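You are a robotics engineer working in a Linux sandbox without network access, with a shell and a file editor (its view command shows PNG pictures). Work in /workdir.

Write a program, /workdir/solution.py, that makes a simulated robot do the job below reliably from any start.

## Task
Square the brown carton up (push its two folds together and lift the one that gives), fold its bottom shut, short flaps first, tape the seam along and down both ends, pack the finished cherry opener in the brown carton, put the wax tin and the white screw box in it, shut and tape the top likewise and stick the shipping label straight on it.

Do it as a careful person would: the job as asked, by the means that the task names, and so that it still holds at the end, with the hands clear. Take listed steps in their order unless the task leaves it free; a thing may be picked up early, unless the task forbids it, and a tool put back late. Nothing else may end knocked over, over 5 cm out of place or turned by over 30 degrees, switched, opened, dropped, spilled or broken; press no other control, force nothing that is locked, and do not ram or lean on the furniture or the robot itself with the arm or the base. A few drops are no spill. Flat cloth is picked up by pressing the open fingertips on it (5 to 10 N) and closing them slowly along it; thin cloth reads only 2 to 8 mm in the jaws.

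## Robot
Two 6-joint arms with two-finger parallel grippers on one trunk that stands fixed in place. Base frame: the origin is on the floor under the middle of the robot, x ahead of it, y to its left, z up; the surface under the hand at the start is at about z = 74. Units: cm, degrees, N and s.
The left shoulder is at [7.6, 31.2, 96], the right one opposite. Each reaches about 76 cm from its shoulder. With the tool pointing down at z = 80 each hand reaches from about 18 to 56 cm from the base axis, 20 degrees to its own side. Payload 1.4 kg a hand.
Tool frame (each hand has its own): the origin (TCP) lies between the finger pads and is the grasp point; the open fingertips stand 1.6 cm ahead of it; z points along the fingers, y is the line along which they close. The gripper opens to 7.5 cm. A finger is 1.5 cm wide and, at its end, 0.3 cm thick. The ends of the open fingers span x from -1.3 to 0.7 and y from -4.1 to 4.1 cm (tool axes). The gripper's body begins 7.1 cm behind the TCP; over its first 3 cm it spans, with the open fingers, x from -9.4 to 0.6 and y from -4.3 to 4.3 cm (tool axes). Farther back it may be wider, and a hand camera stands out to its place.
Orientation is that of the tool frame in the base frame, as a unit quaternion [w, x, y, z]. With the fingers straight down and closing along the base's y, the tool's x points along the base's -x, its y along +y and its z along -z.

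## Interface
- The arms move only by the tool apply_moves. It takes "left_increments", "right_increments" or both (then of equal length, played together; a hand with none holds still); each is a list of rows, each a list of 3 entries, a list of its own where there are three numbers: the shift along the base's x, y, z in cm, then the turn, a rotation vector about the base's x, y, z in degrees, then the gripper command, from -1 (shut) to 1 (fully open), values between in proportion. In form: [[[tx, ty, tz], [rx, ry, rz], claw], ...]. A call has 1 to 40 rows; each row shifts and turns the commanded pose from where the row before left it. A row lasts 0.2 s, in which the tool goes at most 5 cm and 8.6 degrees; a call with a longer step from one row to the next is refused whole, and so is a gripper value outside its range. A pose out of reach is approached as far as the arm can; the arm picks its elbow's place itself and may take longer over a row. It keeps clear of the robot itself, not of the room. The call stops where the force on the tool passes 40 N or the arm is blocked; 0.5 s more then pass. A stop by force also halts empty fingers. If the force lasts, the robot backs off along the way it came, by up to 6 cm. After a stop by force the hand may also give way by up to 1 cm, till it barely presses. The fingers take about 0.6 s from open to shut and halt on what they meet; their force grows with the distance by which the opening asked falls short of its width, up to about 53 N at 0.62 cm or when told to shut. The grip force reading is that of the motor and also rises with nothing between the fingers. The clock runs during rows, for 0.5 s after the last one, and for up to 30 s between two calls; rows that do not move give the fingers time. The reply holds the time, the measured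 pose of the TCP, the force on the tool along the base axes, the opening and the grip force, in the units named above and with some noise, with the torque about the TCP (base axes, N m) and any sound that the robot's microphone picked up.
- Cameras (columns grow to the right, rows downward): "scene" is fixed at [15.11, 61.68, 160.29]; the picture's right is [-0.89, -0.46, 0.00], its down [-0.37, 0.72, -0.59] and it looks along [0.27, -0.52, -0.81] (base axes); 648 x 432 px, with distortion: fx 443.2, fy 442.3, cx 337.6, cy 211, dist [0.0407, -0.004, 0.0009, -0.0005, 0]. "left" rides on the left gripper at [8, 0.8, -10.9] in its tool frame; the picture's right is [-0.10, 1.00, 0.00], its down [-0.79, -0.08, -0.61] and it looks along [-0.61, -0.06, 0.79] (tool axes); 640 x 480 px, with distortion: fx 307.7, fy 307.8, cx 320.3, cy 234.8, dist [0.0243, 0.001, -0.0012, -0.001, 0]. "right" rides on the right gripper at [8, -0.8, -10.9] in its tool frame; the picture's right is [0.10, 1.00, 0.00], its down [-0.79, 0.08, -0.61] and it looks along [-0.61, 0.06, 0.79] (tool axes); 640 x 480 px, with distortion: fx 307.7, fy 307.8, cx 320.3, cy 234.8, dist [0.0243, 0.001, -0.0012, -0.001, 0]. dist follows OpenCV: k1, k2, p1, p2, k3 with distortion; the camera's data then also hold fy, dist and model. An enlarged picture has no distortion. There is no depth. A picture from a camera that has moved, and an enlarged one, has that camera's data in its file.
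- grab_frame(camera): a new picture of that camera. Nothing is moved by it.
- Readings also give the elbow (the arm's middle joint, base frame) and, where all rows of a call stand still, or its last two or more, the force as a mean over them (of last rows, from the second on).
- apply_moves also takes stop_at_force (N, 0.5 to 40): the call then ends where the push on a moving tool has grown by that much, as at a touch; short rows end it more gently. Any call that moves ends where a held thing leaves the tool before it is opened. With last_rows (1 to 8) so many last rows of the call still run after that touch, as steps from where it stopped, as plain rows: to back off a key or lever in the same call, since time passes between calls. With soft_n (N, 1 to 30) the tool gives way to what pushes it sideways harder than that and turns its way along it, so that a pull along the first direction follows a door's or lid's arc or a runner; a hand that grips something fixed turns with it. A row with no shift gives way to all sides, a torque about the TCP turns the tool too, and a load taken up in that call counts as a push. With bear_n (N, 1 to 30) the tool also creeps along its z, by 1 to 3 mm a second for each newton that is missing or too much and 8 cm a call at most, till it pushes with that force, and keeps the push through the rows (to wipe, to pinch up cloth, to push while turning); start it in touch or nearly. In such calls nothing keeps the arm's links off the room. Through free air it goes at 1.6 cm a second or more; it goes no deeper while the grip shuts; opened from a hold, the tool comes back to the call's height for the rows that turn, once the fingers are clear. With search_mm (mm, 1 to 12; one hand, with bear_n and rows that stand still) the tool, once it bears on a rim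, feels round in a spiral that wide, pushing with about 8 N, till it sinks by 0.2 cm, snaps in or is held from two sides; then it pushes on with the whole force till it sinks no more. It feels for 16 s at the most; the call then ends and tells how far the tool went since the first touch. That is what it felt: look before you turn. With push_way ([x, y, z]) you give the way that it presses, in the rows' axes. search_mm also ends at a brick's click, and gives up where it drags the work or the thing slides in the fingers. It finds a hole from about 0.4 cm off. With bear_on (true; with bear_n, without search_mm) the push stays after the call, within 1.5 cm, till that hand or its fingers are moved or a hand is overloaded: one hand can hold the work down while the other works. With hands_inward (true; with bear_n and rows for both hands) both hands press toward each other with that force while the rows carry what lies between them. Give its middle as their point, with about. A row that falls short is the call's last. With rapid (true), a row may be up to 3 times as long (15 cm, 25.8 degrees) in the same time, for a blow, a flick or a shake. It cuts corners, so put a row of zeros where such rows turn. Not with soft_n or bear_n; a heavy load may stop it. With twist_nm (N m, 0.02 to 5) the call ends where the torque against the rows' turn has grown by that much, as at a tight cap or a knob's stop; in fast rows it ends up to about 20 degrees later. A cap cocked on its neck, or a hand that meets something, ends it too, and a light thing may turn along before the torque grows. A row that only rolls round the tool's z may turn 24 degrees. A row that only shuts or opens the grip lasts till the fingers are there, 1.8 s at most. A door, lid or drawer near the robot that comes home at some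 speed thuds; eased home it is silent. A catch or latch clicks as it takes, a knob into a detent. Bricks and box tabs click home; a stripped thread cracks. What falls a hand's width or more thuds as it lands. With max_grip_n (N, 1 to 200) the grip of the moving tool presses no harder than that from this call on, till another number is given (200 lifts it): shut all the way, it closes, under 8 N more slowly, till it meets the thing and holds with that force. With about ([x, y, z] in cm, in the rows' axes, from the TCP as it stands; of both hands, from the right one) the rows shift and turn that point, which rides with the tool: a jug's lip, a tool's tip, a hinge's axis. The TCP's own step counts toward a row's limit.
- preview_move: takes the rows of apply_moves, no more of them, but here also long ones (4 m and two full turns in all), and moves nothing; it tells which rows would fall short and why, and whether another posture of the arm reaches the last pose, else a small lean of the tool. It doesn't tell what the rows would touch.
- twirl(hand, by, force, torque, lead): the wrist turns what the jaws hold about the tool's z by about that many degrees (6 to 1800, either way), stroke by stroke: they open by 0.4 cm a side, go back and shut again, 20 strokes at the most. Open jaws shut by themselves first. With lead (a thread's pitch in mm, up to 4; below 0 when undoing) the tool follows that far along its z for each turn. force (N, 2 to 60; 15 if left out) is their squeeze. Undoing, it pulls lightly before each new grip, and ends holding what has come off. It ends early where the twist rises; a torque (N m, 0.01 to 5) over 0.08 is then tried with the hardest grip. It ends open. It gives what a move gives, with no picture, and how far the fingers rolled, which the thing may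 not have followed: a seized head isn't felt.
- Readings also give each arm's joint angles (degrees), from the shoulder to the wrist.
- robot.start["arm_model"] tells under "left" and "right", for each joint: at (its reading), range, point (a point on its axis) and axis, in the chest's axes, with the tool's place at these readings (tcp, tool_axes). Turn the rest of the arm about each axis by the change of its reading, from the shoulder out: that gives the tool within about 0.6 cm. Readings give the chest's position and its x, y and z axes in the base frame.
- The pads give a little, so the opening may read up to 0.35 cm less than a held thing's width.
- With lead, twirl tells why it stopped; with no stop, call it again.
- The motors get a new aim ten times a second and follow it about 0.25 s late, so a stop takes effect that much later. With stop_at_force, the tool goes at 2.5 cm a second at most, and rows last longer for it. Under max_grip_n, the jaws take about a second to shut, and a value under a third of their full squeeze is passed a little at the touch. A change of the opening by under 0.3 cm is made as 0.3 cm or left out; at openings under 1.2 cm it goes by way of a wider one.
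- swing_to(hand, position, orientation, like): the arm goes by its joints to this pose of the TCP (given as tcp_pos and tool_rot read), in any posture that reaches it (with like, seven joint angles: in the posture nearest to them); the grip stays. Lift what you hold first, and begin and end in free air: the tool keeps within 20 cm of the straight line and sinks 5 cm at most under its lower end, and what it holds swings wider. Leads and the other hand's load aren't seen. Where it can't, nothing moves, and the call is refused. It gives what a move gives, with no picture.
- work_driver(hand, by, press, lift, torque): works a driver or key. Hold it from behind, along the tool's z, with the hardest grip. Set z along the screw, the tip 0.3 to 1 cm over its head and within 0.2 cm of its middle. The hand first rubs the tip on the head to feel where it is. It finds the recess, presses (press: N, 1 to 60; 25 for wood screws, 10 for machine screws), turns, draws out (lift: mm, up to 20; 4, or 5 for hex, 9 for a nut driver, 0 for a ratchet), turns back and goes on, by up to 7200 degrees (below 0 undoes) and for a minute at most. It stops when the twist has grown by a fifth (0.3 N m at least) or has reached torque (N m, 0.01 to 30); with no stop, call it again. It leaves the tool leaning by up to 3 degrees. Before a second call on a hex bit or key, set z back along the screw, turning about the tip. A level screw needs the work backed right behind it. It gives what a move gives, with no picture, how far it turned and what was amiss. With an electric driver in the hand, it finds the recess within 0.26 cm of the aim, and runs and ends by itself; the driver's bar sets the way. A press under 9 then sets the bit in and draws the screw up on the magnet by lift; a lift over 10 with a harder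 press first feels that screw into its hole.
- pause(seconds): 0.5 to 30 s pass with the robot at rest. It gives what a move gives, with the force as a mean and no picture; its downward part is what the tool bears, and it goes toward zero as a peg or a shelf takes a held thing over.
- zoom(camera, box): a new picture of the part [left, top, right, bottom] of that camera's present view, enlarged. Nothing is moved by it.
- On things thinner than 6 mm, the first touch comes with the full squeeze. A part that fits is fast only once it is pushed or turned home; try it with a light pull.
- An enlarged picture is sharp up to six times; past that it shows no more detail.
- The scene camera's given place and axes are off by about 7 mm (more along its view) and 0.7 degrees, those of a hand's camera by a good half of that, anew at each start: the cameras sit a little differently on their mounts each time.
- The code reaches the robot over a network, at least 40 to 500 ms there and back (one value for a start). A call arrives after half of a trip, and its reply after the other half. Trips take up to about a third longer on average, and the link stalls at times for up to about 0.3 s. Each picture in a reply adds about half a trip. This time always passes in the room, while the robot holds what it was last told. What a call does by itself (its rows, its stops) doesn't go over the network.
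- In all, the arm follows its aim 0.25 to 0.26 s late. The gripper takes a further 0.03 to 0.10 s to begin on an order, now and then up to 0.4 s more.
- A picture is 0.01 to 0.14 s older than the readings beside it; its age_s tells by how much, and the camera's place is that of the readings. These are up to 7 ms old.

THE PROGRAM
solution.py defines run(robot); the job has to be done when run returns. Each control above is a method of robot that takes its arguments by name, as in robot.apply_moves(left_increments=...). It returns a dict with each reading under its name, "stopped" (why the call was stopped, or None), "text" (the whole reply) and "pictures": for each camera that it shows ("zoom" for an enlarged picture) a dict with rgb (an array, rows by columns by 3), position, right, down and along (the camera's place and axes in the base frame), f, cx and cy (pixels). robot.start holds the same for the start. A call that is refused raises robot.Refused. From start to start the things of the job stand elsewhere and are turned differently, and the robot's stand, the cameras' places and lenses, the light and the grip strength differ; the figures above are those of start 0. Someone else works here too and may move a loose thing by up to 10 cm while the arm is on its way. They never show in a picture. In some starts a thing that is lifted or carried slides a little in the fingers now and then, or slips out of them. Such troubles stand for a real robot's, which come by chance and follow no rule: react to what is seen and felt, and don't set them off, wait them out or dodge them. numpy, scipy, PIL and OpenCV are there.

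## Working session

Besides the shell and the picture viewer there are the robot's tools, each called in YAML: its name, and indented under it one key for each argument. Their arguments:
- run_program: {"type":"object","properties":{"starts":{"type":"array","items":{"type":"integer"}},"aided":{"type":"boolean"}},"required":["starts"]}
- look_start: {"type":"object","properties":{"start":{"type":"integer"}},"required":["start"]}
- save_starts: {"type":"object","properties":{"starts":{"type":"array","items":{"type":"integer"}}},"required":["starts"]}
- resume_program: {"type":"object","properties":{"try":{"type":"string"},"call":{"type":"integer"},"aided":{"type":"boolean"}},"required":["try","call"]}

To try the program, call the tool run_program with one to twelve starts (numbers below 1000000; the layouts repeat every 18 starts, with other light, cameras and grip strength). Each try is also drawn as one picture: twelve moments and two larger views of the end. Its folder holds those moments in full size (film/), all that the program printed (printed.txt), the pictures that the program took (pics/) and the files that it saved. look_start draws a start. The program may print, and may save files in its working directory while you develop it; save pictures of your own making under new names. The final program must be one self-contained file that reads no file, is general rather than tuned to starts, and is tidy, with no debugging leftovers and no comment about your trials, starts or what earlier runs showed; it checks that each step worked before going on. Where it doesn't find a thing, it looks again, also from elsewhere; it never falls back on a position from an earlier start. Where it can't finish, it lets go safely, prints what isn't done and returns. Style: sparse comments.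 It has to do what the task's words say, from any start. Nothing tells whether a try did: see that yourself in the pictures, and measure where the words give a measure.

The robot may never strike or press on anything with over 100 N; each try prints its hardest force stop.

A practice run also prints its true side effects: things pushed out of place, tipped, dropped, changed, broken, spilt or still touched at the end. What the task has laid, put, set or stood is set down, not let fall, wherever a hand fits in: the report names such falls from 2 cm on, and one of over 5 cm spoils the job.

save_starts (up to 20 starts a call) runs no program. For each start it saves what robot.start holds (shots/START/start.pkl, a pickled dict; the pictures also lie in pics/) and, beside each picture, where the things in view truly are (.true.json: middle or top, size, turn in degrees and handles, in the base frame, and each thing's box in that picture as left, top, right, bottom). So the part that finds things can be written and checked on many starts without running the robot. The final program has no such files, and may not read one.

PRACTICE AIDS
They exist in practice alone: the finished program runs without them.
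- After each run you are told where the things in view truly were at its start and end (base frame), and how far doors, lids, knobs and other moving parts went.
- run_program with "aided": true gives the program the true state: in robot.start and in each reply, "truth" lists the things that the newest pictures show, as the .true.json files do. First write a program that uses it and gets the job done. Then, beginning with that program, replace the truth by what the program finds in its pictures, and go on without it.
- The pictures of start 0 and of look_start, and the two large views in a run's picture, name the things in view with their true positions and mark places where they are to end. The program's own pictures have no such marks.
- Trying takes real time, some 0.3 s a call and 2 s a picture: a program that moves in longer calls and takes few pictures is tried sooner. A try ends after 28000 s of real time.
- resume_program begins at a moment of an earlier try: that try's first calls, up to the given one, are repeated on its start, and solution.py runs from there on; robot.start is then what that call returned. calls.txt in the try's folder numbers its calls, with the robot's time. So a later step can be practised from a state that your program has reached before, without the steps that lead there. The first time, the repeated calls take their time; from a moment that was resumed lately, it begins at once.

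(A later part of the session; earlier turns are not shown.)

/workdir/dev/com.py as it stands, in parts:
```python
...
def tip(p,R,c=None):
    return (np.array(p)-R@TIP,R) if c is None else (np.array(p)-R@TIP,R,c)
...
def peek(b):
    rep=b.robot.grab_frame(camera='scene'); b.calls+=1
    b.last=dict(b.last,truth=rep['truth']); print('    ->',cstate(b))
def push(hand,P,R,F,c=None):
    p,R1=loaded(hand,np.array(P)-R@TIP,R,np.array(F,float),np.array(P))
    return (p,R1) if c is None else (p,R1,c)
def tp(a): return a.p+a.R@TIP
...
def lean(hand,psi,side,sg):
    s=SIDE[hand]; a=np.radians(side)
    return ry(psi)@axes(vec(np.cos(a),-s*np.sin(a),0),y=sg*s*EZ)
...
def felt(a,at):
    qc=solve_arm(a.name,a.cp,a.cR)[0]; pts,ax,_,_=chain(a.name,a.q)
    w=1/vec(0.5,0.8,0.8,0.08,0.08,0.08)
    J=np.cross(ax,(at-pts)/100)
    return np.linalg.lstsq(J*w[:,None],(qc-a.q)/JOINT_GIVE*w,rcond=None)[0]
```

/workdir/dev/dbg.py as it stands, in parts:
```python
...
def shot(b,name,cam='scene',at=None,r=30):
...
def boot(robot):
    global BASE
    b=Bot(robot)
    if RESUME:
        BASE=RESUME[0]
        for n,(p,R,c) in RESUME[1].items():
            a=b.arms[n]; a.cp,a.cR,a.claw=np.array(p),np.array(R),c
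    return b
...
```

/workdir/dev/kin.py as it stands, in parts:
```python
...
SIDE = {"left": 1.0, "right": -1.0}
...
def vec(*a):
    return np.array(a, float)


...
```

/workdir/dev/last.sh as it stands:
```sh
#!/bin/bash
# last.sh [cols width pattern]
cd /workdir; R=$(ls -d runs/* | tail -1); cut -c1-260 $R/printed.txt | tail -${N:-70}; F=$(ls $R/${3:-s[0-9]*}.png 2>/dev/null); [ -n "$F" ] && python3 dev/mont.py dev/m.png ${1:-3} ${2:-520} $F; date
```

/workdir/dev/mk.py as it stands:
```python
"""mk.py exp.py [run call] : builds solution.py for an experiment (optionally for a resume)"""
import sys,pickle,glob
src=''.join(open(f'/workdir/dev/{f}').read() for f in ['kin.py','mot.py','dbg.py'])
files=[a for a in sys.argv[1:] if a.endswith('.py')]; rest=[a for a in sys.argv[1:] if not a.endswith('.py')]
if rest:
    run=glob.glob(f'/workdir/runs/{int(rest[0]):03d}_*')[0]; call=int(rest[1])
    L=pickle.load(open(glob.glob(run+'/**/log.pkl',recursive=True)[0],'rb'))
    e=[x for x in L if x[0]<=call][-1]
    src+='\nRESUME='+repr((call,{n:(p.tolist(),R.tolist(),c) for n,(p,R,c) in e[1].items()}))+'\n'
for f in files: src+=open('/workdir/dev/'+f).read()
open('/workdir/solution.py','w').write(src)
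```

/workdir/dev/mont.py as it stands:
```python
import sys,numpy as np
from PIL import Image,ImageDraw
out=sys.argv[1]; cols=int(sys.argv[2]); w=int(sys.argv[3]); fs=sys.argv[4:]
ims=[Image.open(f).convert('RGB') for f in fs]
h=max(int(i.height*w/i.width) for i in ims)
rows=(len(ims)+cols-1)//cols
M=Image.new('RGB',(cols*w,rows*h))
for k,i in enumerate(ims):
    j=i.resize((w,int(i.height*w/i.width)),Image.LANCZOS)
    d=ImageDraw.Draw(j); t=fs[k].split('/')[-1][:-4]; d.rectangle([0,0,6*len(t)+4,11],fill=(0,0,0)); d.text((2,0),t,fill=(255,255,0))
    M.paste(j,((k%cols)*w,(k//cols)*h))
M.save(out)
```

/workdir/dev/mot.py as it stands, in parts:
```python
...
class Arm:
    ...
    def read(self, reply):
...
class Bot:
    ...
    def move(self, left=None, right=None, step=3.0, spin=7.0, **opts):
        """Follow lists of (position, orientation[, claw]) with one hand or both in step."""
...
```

resume_program:
  try: "runs/024_start9"
  call: 94
  aided: true

```text
start 9: the program ran to its end; ended at 228 s after 56 calls; force stops 0; side effects: carton is still touched; carton back bottom is still touched; carton front bottom is still touched; picture: runs/027_start9/film.png
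truly, at the start (base frame, cm): brown carton middle [39.5, 12.2, 74.2], turned -90.0 degrees; finished cherry opener middle [39.0, 39.0, 76.0], turned 180.0 degrees; brown carton inside top [34.0, 12.2, 82.6], turned -90.0 degrees; wax tin middle [60.0, 28.4, 75.1], turned 12.0 degrees; white screw box middle [68.7, 40.5, 75.0], turned -148.0 degrees; shipping label middle [64.5, -29.0, 81.5], turned -90.0 degrees; brown carton back bottom flap middle [29.2, -4.2, 75.1], turned to 0.0 degrees (shut 90.0, open 0.0); brown carton back wall middle [39.5, -4.2, 75.1], turned to 178.0 degrees (shut 90.0, open 0.0); brown carton front bottom flap middle [29.2, 12.2, 74.2], turned to 0.0 degrees (shut 90.0, open 0.0); brown carton back top flap middle [49.8, -4.2, 75.1], turned to 0.0 degrees (shut 90.0, open 0.0); brown carton left bottom flap middle [29.6, 19.0, 74.9], turned to 0.0 degrees (shut 90.0, open 0.0); wax rag middle [53.5, 69.3, 90.1], its own corners [[42.7, 79.8, 90.1], [42.8, 59.1, 90.1], [63.7, 59.1, 90.1], [63.6, 79.9, 90.1]], 100% lying open; brown carton left wall middle [39.5, 19.0, 74.9], turned to 2.0 degrees (shut 90.0, open 0.0); brown carton front top flap middle [49.8, 12.2, 74.2], turned to 0.0 degrees (shut 90.0, open 0.0); blue tape gun middle [40.4, -32.6, 76.9], turned 10.0 degrees; brown carton left top flap middle [49.4, 19.0, 74.9], turned to 0.0 degrees (shut 90.0, open 0.0)
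truly, at the end (base frame, cm): brown carton middle [31.7, -0.9, 88.3], turned -95.0 degrees; finished cherry opener middle [39.0, 39.0, 76.0], turned 180.0 degrees; brown carton inside top [40.1, -1.6, 93.8], turned -95.0 degrees; wax tin middle [60.0, 28.4, 75.1], turned 12.0 degrees; white screw box middle [68.7, 40.5, 75.0], turned -148.0 degrees; shipping label middle [64.5, -29.0, 81.5], turned -90.0 degrees; brown carton back bottom flap middle [44.3, -2.6, 94.4], turned to 90.4 degrees (shut 90.0, open 0.0); brown carton front bottom flap middle [34.4, -1.2, 97.6], turned to 39.4 degrees (shut 90.0, open 0.0); brown carton right bottom flap middle [39.3, -13.0, 93.5], turned to 96.7 degrees (shut 90.0, open 0.0); brown carton back wall middle [48.5, -3.0, 88.3], turned to 92.4 degrees (shut 90.0, open 0.0); brown carton left bottom flap middle [40.8, 9.0, 93.8], turned to 92.6 degrees (shut 90.0, open 0.0); brown carton right wall middle [38.8, -17.1, 88.3], turned to 87.6 degrees (shut 90.0, open 0.0); brown carton left wall middle [41.3, 13.2, 88.3], turned to 87.6 degrees (shut 90.0, open 0.0); brown carton front top flap middle [31.2, -0.9, 78.1], turned to -6.9 degrees (shut 90.0, open 0.0); brown carton back top flap middle [47.8, -2.9, 78.1], turned to 8.6 degrees (shut 90.0, open 0.0); brown carton left top flap middle [41.3, 13.1, 78.5], turned to 1.1 degrees (shut 90.0, open 0.0)
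truly, parts that move: brown carton back bottom flap turns from 90 (shut) to 0 (open) degrees: 0 at the start, 0 to 90.5 on the way, 90.4 at the end; brown carton back wall turns from 90 (shut) to 0 (open) degrees: 178 at the start, 91 to 178 on the way, 92.4 at the end; brown carton front bottom flap turns from 90 (shut) to 0 (open) degrees: 0 at the start, 0 to 55.5 on the way, 39.4 at the end; brown carton back top flap turns from 90 (shut) to 0 (open) degrees: 0 at the start, -0.2 to 8.6 on the way, 8.6 at the end; brown carton left bottom flap turns from 90 (shut) to 0 (open) degrees: 0 at the start, 0 to 92.7 on the way, 92.6 at the end; brown carton left wall turns from 90 (shut) to 0 (open) degrees: 2 at the start, 2 to 89 on the way, 87.6 at the end; brown carton front top flap turns from 90 (shut) to 0 (open) degrees: 0 at the start, -6.9 to 1.3 on the way, -6.9 at the end; brown carton left top flap turns from 90 (shut) to 0 (open) degrees: 0 at the start, 0 to 1.2 on the way, 1.1 at the end
```

```bash
cd /workdir && N=200 dev/last.sh 2 620 | grep -v '^#[0-9]* t.*o0.0 *$' | sed 's/ lw=.*fb/ fb/; s/\(\.[0-9]\)[0-9]\{3,\}/\1/g' | tr '\n' ' ' | sed 's/   a /\na /g' | tr -s ' '
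```

```text
a 0 F 3 ang 3 2 felt [ 2.3 -0.1 -0.1] [-1.6 -0.1 0.3] -> C[29.8, 0.3, 88.4] y-90.0 t90 fb=5 bb=6 lt=1 ft=1 bt=1 
a 13.9 F 4.0 ang 10 10 felt [ 4.8 -1.3 -1.2] [-3.4 -0. -0.7] -> C[30.0, 0.3, 88.4] y-91.0 t90 fb=10 bb=13 ft=1 bt=1 
a 22.2 F 4.9 ang 10 16 felt [ 5.6 -1.1 -1.3] [-4.5 0.1 -1.6] -> C[30.0, 0.3, 88.4] y-91.0 t90 fb=10 bb=16 ft=1 bt=1 
a 27.9 F 6.5 ang 12 23 felt [ 6.8 -1.1 -1. ] [-5.9 -0.1 -2.5] -> C[29.9, 0.2, 88.4] y-91.0 t90 fb=12 bb=21 ft=1 bt=0 
a 35.2 F 7.6 ang 12 26 felt [ 7.1 -1.2 -0.9] [-7. -0. -4.4] -> C[29.9, 0.2, 88.4] y-91.0 t90 fb=12 bb=23 ft=1 bt=0 
a 38.0 F 9.9 ang 14 33 felt [ 7.9 -0.7 -0.4] [-8. 0.1 -5.5] -> C[29.9, 0.3, 88.4] y-91.0 t90 fb=14 bb=32 ft=1 bt=-0 
a 45.3 F 11.1 ang 14 57 felt [ 7.9 -0.8 -0.5] [-6.9 -0.5 -5.3] -> C[30.2, 0.3, 88.4] y-91.0 t90 fb=13 bb=63 ft=1 bt=2 
a 69.2 F 8.1 ang 11 69 felt [ 3.6 -0.2 -0.5] [-3.6 -3.5 -4.2] -> C[30.5, 0.0, 88.4] y-93.0 t90 fb=7 bb=77 ft=1 bt=2 
a 80.5 F 8.3 ang 9 81 felt [ 2.5 -0.1 -0.5] [-2.3 -4.3 -3.8] -> C[30.5, -0.8, 88.4] y-95.0 t90 fb=5 bb=88 ft=1 
a 90 F 8.1 ang 8 83 felt [ 1.4 -0.2 -0.5] [-0.5 -4. -5.7] -> C[30.6, -0.8, 88.4] y-95.0 t90 fb=3 bb=90 ft=1 
a 90 F 9.8 ang 8 84 felt [ 1.5 -0.3 -0.5] [-0.6 -4.1 -7.2] -> C[30.6, -0.8, 88.4] y-95.0 t90 fb=3 bb=90 ft=1 
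a 90 F 11.3 ang 8 84 felt [ 1.4 -0.3 -0.5] [-0.6 -4.2 -8.6] -> C[30.6, -0.8, 88.4] y-95.0 t90 fb=3 bb=90 ft=1 
a 90 F 12.7 ang 8 85 felt [ 1.5 -0.3 -0.5] [ -0.5 -4.2 -10. ] -> C[30.6, -0.8, 88.4] y-95.0 t90 fb=3 bb=90 ft=1 
a 90 F 14.0 ang 8 85 felt [ 1.4 -0.3 -0.5] [ -0.7 -4.5 -11. ] -> C[30.6, -0.8, 88.4] y-95.0 t90 fb=3 bb=90 ft=1 -> 125 l C[30.6, -0.8, 88.4] y-95.0 t90 fb=3 bb=90 ft=1 
a 8 F 5 ang 11 85 felt [4.1 0.9 0.5] [ -5.2 -4.6 -11.2] -> C[30.5, -0.8, 88.4] y-95.0 t90 fb=6 bb=90 ft=1 
a 23.0 F 4.2 ang 17 86 felt [ 5.6 -0.6 -3.2] [ -4.4 -4.7 -11.1] -> C[30.6, -0.8, 88.4] y-95.0 t90 fb=11 bb=90 ft=1 
a 28.8 F 5.7 ang 22 86 felt [ 6.8 -0.9 -4.6] [ -5.6 -4.8 -11.1] -> C[30.6, -0.8, 88.4] y-95.0 t90 fb=16 bb=90 ft=0 
a 34.0 F 7.4 ang 30 86 felt [ 6.8 -0.4 -5. ] [ -6.5 -5. -11. ] -> C[30.6, -0.8, 88.4] y-95.0 t90 fb=24 bb=90 ft=0 
a 42.0 F 8.4 ang 42 86 felt [ 6. 0.3 -5.3] [ -6.6 -5. -11. ] -> C[30.6, -0.8, 88.4] y-95.0 t90 fb=37 bb=90 ft=0 
a 53.7 F 8.5 ang 53 85 felt [ 5.6 -0.4 -6.3] [ -5.5 -4.6 -11.6] -> C[30.9, -0.9, 88.4] y-95.0 t90 fb=46 bb=90 ft=-1 
a 65.3 F 8.6 ang 57 86 felt [ 6.2 -0.6 -8.8] [ -4. -4.4 -11.5] -> C[30.9, -0.9, 88.4] y-95.0 t90 fb=48 bb=90 ft=-2 
a 68.5 F 10.8 ang 64 86 felt [ 6.6 -0.6 -10.6] [ -4.4 -4.4 -11.5] -> C[30.9, -0.9, 88.4] y-95.0 t90 fb=56 bb=90 ft=-2 
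a 76.2 F 11.9 ang 67 86 felt [ 6.5 -0.6 -12.7] [ -3.4 -4.2 -11.4] -> C[31.1, -0.9, 88.4] y-95.0 t90 fb=55 bb=90 ft=-3 
a 79.3 F 14.0 ang 71 85 felt [ 6.6 -0.6 -14.6] [ -3.4 -4.3 -11.3] -> C[31.3, -0.9, 88.4] y-95.0 t90 fb=47 bb=90 ft=-4 
a 83.1 F 14.0 ang 79 85 felt [ 6.3 -0.3 -15.1] [ -3. -4.4 -10.9] -> C[31.6, -0.9, 88.4] y-95.0 t90 fb=37 bb=90 ft=-6 bt=8 
a 90 F 14.0 ang 96 85 felt [ 4.8 -1. -15.5] [ -1.5 -4.3 -10.7] -> C[31.7, -0.9, 88.3] y-95.0 t90 fb=39 bb=90 ft=-7 bt=9 -> 150 l C[31.7, -0.9, 88.3] y-95.0 t90 fb=39 bb=90 lt=1 ft=-7 bt=9 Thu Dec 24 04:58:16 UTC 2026 
```

View /workdir/dev/m.png

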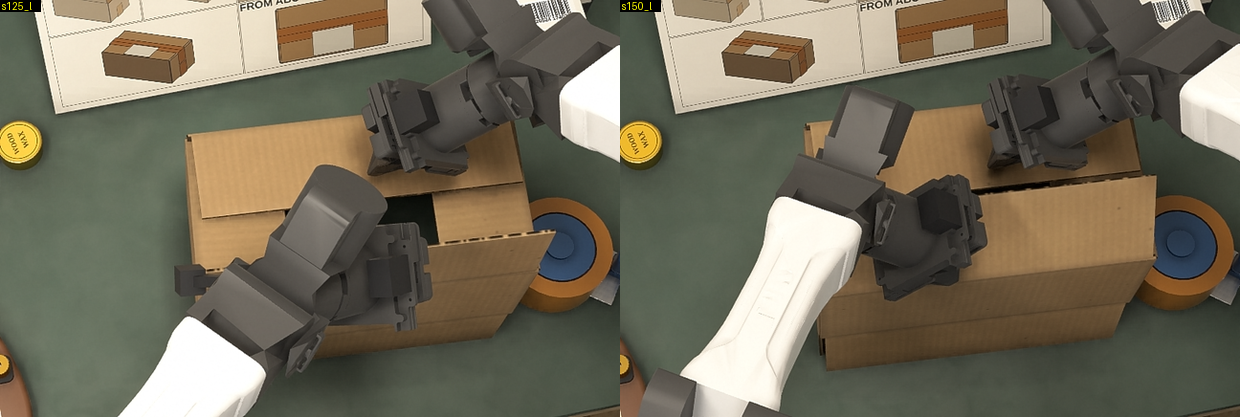

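```bash
cd /workdir
cat > dev/exp8.py <<'E'
def run(robot):
    b=boot(robot)
    C=vec(38.45,0.2,94.6)
    H=('left','right')
    ori=lambda h,a: lean(h,np.interp(a,[0,90],[65 if SIDE[h]>0 else 85,88]),np.interp(a,[30,90],[42,45]),1)
    AS=[0,10,20,30,45,60,75,90]
    XS=[-0.5,0.7,1.9,3.0,4.5,5.6,6.2,6.3]; ZS=[6.8,6.8,6.6,6.2,5.2,3.9,2.2,0.4]
    FX=[2,4,6.5,8,8,7,4,0]; FZ=[0,0.5,2,4,5,5,5,7]
    f=lambda a,T: np.interp(a,AS,T)
    def lf(h,ax,az,v,fx,fz):
        k=SIDE[h]; return push(h,C+vec(-k*(8.2-f(ax,XS)),v,f(az,ZS)),ori(h,az),vec(k*fx,0,-fz))
    def ang(h):
        return np.interp(SIDE[h]*(tp(b.arms[h])-C)[0]+8.2,XS,AS)
    def rep():
        print('   a ',round(ang('left')),round(ang('right')),tp(b.L)-C,tp(b.R)-C,'felt',felt(b.L,tp(b.L)),felt(b.R,tp(b.R))); peek(b)
    b.move(**{h:[tip(C+vec(0,SIDE[h]*8,10.5),lean(h,75,50,1),-1),tip(C+vec(-10.3*SIDE[h],0,9.7),lean(h,70,45,1)),tip(C+vec(-10.3*SIDE[h],0,6.8),ori(h,0))] for h in H})
    for h,o,vend in (('right','left',-4),('left','right',3)):
        other=(lambda fx: lf(o,fx*1.7,0,0,fx,0)) if h=='right' else (lambda fx: lf(o,90,90,-4,fx,14))
        m=0; extra=0
        for i in range(10):
            a=m+13; fx=f(a,FX)+extra
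            b.move(**{h:[lf(h,a,m+6,0,fx,f(m+6,FZ))],o:[other(fx)]},step=1.2); rep()
            m=ang(h); extra=np.clip(extra+0.15*(a-m-3),-1,3)
            if m>48: break
        A=np.linspace(min(m,65),90,5)[1:]
        b.move(**{h:[lf(h,a,a,np.interp(a,[55,85],[0,vend]),f(a,FX),f(a,FZ)) for a in A],o:[other(f(a,FX)) for a in A]},step=0.8); rep()
        shot(b,'l','scene',C,28)
E
python3 dev/mk.py com.py exp8.py 24 94
```

```text
(no output)
```

resume_program:
  try: "runs/024_start9"
  call: 94
  aided: true

```text
start 9: the program ran to its end; ended at 202 s after 20 calls; force stops 0; side effects: carton back bottom is still touched; picture: runs/028_start9/film.png
truly, at the start (base frame, cm): brown carton middle [39.5, 12.2, 74.2], turned -90.0 degrees; finished cherry opener middle [39.0, 39.0, 76.0], turned 180.0 degrees; brown carton inside top [34.0, 12.2, 82.6], turned -90.0 degrees; wax tin middle [60.0, 28.4, 75.1], turned 12.0 degrees; white screw box middle [68.7, 40.5, 75.0], turned -148.0 degrees; shipping label middle [64.5, -29.0, 81.5], turned -90.0 degrees; brown carton back bottom flap middle [29.2, -4.2, 75.1], turned to 0.0 degrees (shut 90.0, open 0.0); brown carton back wall middle [39.5, -4.2, 75.1], turned to 178.0 degrees (shut 90.0, open 0.0); brown carton front bottom flap middle [29.2, 12.2, 74.2], turned to 0.0 degrees (shut 90.0, open 0.0); brown carton back top flap middle [49.8, -4.2, 75.1], turned to 0.0 degrees (shut 90.0, open 0.0); brown carton left bottom flap middle [29.6, 19.0, 74.9], turned to 0.0 degrees (shut 90.0, open 0.0); wax rag middle [53.5, 69.3, 90.1], its own corners [[42.7, 79.8, 90.1], [42.8, 59.1, 90.1], [63.7, 59.1, 90.1], [63.6, 79.9, 90.1]], 100% lying open; brown carton left wall middle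 [39.5, 19.0, 74.9], turned to 2.0 degrees (shut 90.0, open 0.0); brown carton front top flap middle [49.8, 12.2, 74.2], turned to 0.0 degrees (shut 90.0, open 0.0); blue tape gun middle [40.4, -32.6, 76.9], turned 10.0 degrees; brown carton left top flap middle [49.4, 19.0, 74.9], turned to 0.0 degrees (shut 90.0, open 0.0)
truly, at the end (base frame, cm): brown carton middle [23.4, 3.8, 88.4], turned -107.0 degrees; finished cherry opener middle [39.0, 39.0, 76.0], turned 180.0 degrees; brown carton inside top [31.5, 1.4, 93.8], turned -107.0 degrees; wax tin middle [60.0, 28.4, 75.1], turned 12.0 degrees; white screw box middle [68.7, 40.5, 75.0], turned -148.0 degrees; shipping label middle [64.5, -29.0, 81.5], turned -90.0 degrees; brown carton back bottom flap middle [38.5, -1.3, 98.4], turned to 13.4 degrees (shut 90.0, open 0.0); brown carton back wall middle [39.4, -1.5, 88.2], turned to 91.7 degrees (shut 90.0, open 0.0); brown carton left bottom flap middle [34.5, 11.7, 93.8], turned to 92.3 degrees (shut 90.0, open 0.0); brown carton right bottom flap middle [28.3, -9.4, 93.5], turned to 96.4 degrees (shut 90.0, open 0.0); brown carton front bottom flap middle [23.9, 3.7, 98.6], turned to 6.5 degrees (shut 90.0, open 0.0); brown carton left wall middle [35.8, 15.7, 88.3], turned to 88.3 degrees (shut 90.0, open 0.0); brown carton back top flap middle [38.5, -1.3, 78.1], turned to 11.4 degrees (shut 90.0, open 0.0); brown carton right wall middle [27.0, -13.4, 88.3], turned to 88.3 degrees (shut 90.0, open 0.0); brown carton left top flap middle [35.7, 15.6, 78.5], turned to 1.1 degrees (shut 90.0, open 0.0); blue tape gun middle [34.4, -26.3, 76.9], turned 58.0 degrees
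truly, parts that move: brown carton back bottom flap turns from 90 (shut) to 0 (open) degrees: 0 at the start, 0 to 17.1 on the way, 13.4 at the end; brown carton back wall turns from 90 (shut) to 0 (open) degrees: 178 at the start, 87.8 to 178 on the way, 91.7 at the end; brown carton front bottom flap turns from 90 (shut) to 0 (open) degrees: 0 at the start, 0 to 19.4 on the way, 6.5 at the end; brown carton back top flap turns from 90 (shut) to 0 (open) degrees: 0 at the start, -1.3 to 11.5 on the way, 11.4 at the end; brown carton left bottom flap turns from 90 (shut) to 0 (open) degrees: 0 at the start, 0 to 92.7 on the way, 92.3 at the end; brown carton left wall turns from 90 (shut) to 0 (open) degrees: 2 at the start, 2 to 92.2 on the way, 88.3 at the end; brown carton front top flap turns from 90 (shut) to 0 (open) degrees: 0 at the start, -0.3 to 1.7 on the way, 0.6 at the end; brown carton left top flap turns from 90 (shut) to 0 (open) degrees: 0 at the start, 0 to 1.2 on the way, 1.1 at the end
```

```bash
cd /workdir && N=200 dev/last.sh 2 620 | grep -v '^#[0-9]* t.*o0.0 *$' | sed 's/ lw=.*fb/ fb/; s/\(\.[0-9]\)[0-9]\{3,\}/\1/g' | tr '\n' ' ' | sed 's/   a /\na /g' | tr -s ' '
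```

```text
a 10 13 [-7.5 0.3 6.9] [ 7.2 -0. 6.4] felt [ 4.8 -1.6 -0.8] [-3.9 0.1 0.1] -> C[29.9, 0.6, 88.4] y-97.0 t90 fb=10 bb=13 ft=0 bt=1 
a 13 22 [-7.2 0.3 6.8] [ 6.1 -0.3 6.2] felt [ 7.5 -1.2 -0.7] [-6.3 1.1 -1.5] -> C[29.6, 0.7, 88.4] y-98.0 t90 fb=15 bb=16 ft=1 bt=1 
a 14 27 [-7. 0.3 6.9] [ 5.5 -0.4 6. ] felt [ 8.2 -1.5 -0.8] [-7.7 1.4 -3. ] -> C[29.2, 0.8, 88.4] y-99.0 t90 fb=19 bb=17 ft=1 bt=-0 
a 47 90 [-3.6 0.6 8.9] [-1. -0.4 3.5] felt [ 3. -0.4 -0.6] [-1. -0. 0.7] -> C[20.9, 3.1, 88.4] y-103.0 t90 fb=6 bb=4 ft=2 bt=-1 
a 3 53 [-8.3 -0.1 6.8] [ 3.1 -1.7 4.3] felt [-0.6 0.1 0.8] [ 1.1 -0.3 -11.8] -> C[22.0, 2.4, 90.5] y-101.0 t97 fb=6 bb=5 ft=1 bt=0 -> 107 l C[22.0, 2.4, 90.5] y-101.0 t97 fb=6 bb=5 ft=1 bt=0 
a 34 90 [-4.8 0.2 7.9] [-1.3 -1.6 3.2] felt [ 0.2 -0.3 0.1] [ 0.7 -0.3 -18.1] -> C[20.9, 2.7, 88.7] y-102.0 t89 fb=6 bb=8 ft=1 bt=4 
a 90 90 [-1.9 1.1 4.9] [-2. -1.7 3.2] felt [ 3.5 -1.2 -2.4] [ -0.9 -0.1 -19.3] -> C[20.7, 2.4, 88.6] y-103.0 t89 fb=6 bb=9 ft=1 bt=2 
a 90 90 [-0.7 3.2 0.9] [ 0.9 -5.2 -3.5] felt [-1.6 -1.4 -6.5] [-0.6 -2.5 -4.5] -> C[23.4, 3.8, 88.4] y-107.0 t91 fb=6 bb=13 ft=1 bt=11 -> 114 l C[23.4, 3.8, 88.4] y-107.0 t91 fb=6 bb=13 lt=1 bt=11 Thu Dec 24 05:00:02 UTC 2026 
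```

```bash
cd /workdir
python3 - <<'E'
s=open('dev/exp8.py').read()
s=s.replace("C=vec(38.45,0.2,94.6)","C=vec(39.3,-0.8,94.6)")
s=s.replace("    b.move(**{h:[tip(C+vec(0,SIDE[h]*8","    0 and b.move(**{h:[tip(C+vec(0,SIDE[h]*8")
s=s.replace("(('right','left',-4),('left','right',3))","(('left','right',3),)")
s+='''    RL=lean('left',90,45,1)
    b.move(left=[push('left',C+vec(-1.9*(1-f),3,0.6),RL,(1,0,-6),-1+f*1.2) for f in np.linspace(0,1,6)])
    b.move(left=[push('left',C+vec(0,3,0.4),RL,(0,0,-15))],step=0.6)
    shot(b,'l','scene',C,28)
    b.move(right=[tip(C+vec(2,-5,1),lean('right',85,45,1)),tip(C+vec(2,-14,6),lean('right',75,45,1))],step=1)
    shot(b,'l','scene',C,28)
    shot(b,'l','left')
'''
open('dev/exp8.py','w').write(s)
E
python3 dev/mk.py com.py exp8.py 27 125
```

```text
(no output)
```

resume_program:
  try: "runs/027_start9"
  call: 125
  aided: true

```text
start 9: the program ran to its end; ended at 228 s after 16 calls; force stops 0; side effects: carton front bottom is still touched; picture: runs/029_start9/film.png
truly, at the start (base frame, cm): brown carton middle [39.5, 12.2, 74.2], turned -90.0 degrees; finished cherry opener middle [39.0, 39.0, 76.0], turned 180.0 degrees; brown carton inside top [34.0, 12.2, 82.6], turned -90.0 degrees; wax tin middle [60.0, 28.4, 75.1], turned 12.0 degrees; white screw box middle [68.7, 40.5, 75.0], turned -148.0 degrees; shipping label middle [64.5, -29.0, 81.5], turned -90.0 degrees; brown carton back bottom flap middle [29.2, -4.2, 75.1], turned to 0.0 degrees (shut 90.0, open 0.0); brown carton back wall middle [39.5, -4.2, 75.1], turned to 178.0 degrees (shut 90.0, open 0.0); brown carton front bottom flap middle [29.2, 12.2, 74.2], turned to 0.0 degrees (shut 90.0, open 0.0); brown carton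 back top flap middle [49.8, -4.2, 75.1], turned to 0.0 degrees (shut 90.0, open 0.0); brown carton left bottom flap middle [29.6, 19.0, 74.9], turned to 0.0 degrees (shut 90.0, open 0.0); wax rag middle [53.5, 69.3, 90.1], its own corners [[42.7, 79.8, 90.1], [42.8, 59.1, 90.1], [63.7, 59.1, 90.1], [63.6, 79.9, 90.1]], 100% lying open; brown carton left wall middle [39.5, 19.0, 74.9], turned to 2.0 degrees (shut 90.0, open 0.0); brown carton front top flap middle [49.8, 12.2, 74.2], turned to 0.0 degrees (shut 90.0, open 0.0); blue tape gun middle [40.4, -32.6, 76.9], turned 10.0 degrees; brown carton left top flap middle [49.4, 19.0, 74.9], turned to 0.0 degrees (shut 90.0, open 0.0)
truly, at the end (base frame, cm): brown carton middle [40.0, -1.4, 88.4], turned -119.0 degrees; finished cherry opener middle [39.0, 39.0, 76.0], turned 180.0 degrees; brown carton inside top [47.4, -5.5, 93.9], turned -119.0 degrees; wax tin middle [60.0, 28.4, 75.1], turned 12.0 degrees; white screw box middle [68.7, 40.5, 75.0], turned -148.0 degrees; shipping label middle [64.5, -29.0, 81.5], turned -90.0 degrees; brown carton right bottom flap middle [42.0, -14.8, 93.6], turned to 96.7 degrees (shut 90.0, open 0.0); brown carton front bottom flap middle [40.3, -1.6, 98.6], turned to 5.0 degrees (shut 90.0, open 0.0); brown carton right wall middle [40.1, -18.5, 88.4], turned to 91.7 degrees (shut 90.0, open 0.0); brown carton back bottom flap middle [52.0, -7.5, 97.0], turned to 53.2 degrees (shut 90.0, open 0.0); brown carton front top flap middle [39.9, -1.3, 78.1], turned to -1.5 degrees (shut 90.0, open 0.0); brown carton left bottom flap middle [52.9, 4.3, 93.9], turned to 92.2 degrees (shut 90.0, open 0.0); brown carton left wall middle [54.8, 8.0, 88.4], turned to 91.7 degrees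 (shut 90.0, open 0.0); brown carton back wall middle [55.0, -9.1, 88.4], turned to 88.3 degrees (shut 90.0, open 0.0); brown carton right top flap middle [40.2, -18.4, 78.5], turned to 1.5 degrees (shut 90.0, open 0.0); blue tape gun middle [34.2, -27.7, 76.9], turned 37.0 degrees
truly, parts that move: brown carton back bottom flap turns from 90 (shut) to 0 (open) degrees: 0 at the start, 0 to 90.5 on the way, 53.2 at the end; brown carton back wall turns from 90 (shut) to 0 (open) degrees: 178 at the start, 87.8 to 178 on the way, 88.3 at the end; brown carton front bottom flap turns from 90 (shut) to 0 (open) degrees: 0 at the start, 0 to 13.9 on the way, 5 at the end; brown carton back top flap turns from 90 (shut) to 0 (open) degrees: 0 at the start, -0.2 to 6.7 on the way, 3.6 at the end; brown carton left bottom flap turns from 90 (shut) to 0 (open) degrees: 0 at the start, 0 to 92.7 on the way, 92.2 at the end; brown carton left wall turns from 90 (shut) to 0 (open) degrees: 2 at the start, 2 to 92.2 on the way, 91.7 at the end; brown carton front top flap turns from 90 (shut) to 0 (open) degrees: 0 at the start, -4.3 to 1.3 on the way, -1.5 at the end; brown carton left top flap turns from 90 (shut) to 0 (open) degrees: 0 at the start, 0 to 1.2 on the way, 1.1 at the end
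```

```bash
cd /workdir && N=200 dev/last.sh 2 620 | grep -v '^#[0-9]* t.*o0.0 *$' | sed 's/ lw=.*fb/ fb/; s/\(\.[0-9]\)[0-9]\{3,\}/\1/g' | tr '\n' ' ' | sed 's/   a /\na /g' | tr -s ' '
```

```text
a 14 90 [-7. 0.6 6.8] [ 0.5 -2.7 0.8] felt [ 5.5 -1.5 -1.3] [ -3. -2.6 -13.6] -> C[31.4, -0.9, 88.4] y-95.0 t90 fb=8 bb=90 ft=-2 bt=7 
a 45 90 [-3.7 0.6 6.8] [-3.3 -5. -3.3] felt [ 3.7 -0.6 -1. ] [-2.7 -3.1 -5.1] -> C[35.0, -1.1, 88.4] y-103.0 t90 fb=5 bb=78 ft=-1 
a 68 90 [-2.3 1. 4.1] [-3. -5.5 -3.5] felt [ 5.4 -1.7 -4.5] [-2. -1.3 -6.4] -> C[36.4, -1.6, 88.4] y-109.0 t90 fb=3 bb=77 ft=-1 bt=2 
a 90 90 [-1.9 2.5 1.5] [-1.3 -5.9 -3.4] felt [ 0.2 -0.8 -7.2] [ 2.1 -0.2 -6.7] -> C[36.6, -1.6, 88.4] y-108.0 t90 fb=5 bb=73 ft=-2 bt=2 -> 135 l C[36.6, -1.6, 88.4] y-108.0 t90 fb=5 bb=73 rt=1 ft=-2 bt=2 #136 t218 L[36.6 3.7 95.9] e[-2.3 -1.3 2.2] r6.1 F[-10. 5. 6.] o4.41 #137 t221 L[35.8 4.8 94. ] e[-0.5 -2.5 4. ] r10.1 F[-9. 2. 11.] o4.41 -> 138 l C[38.0, -1.8, 88.4] y-113.0 t90 fb=10 bb=69 rt=2 ft=-4 bt=4 -> 140 l C[40.0, -1.4, 88.4] y-119.0 t90 fb=5 bb=53 rt=2 ft=-2 -> 141 l C[40.0, -1.4, 88.4] y-119.0 t90 fb=5 bb=53 rt=2 ft=-2 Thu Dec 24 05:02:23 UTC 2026 
```

View /workdir/dev/m.png

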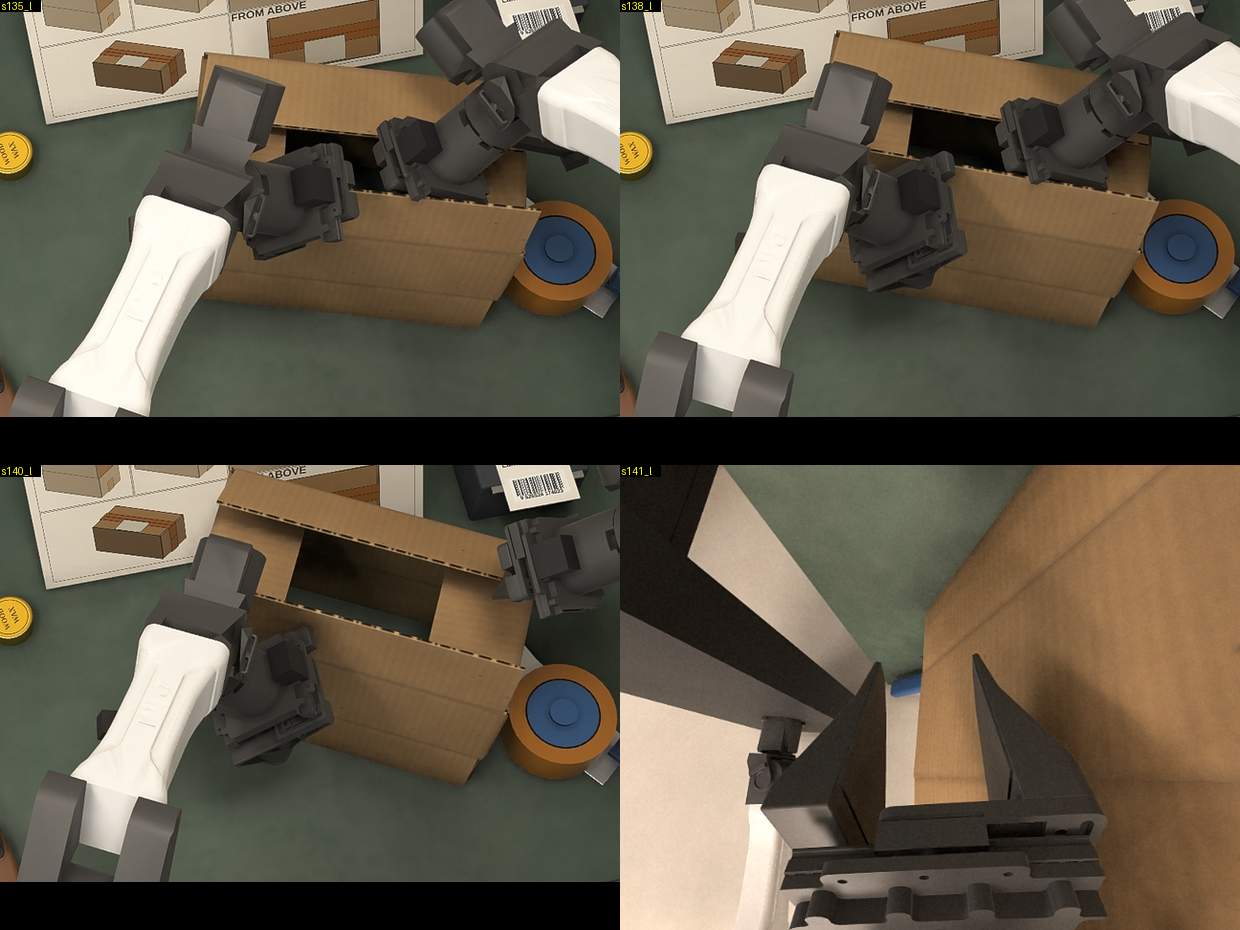

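```bash
cd /workdir; ls; ls dev; wc -l dev/*.py
```

```text
dev
pics
runs
shots
solution.py
start0
com.py
dbg.py
exp0.py
exp1.py
exp2.py
exp3.py
exp4.py
exp5.py
exp6.py
exp7.py
exp8.py
fitk.py
kin.py
last.sh
m.png
mk.py
mont.py
mot.py
rect.py
s2.py
scan1.py
scenes0.png
scenes1.png
summ.py
   58 dev/com.py
   57 dev/dbg.py
   24 dev/exp0.py
    6 dev/exp1.py
   20 dev/exp2.py
   24 dev/exp3.py
   34 dev/exp4.py
   10 dev/exp5.py
   16 dev/exp6.py
   13 dev/exp7.py
   34 dev/exp8.py
   17 dev/fitk.py
  101 dev/kin.py
   11 dev/mk.py
   12 dev/mont.py
  104 dev/mot.py
   13 dev/rect.py
   23 dev/s2.py
   24 dev/scan1.py
   16 dev/summ.py
  617 total
```

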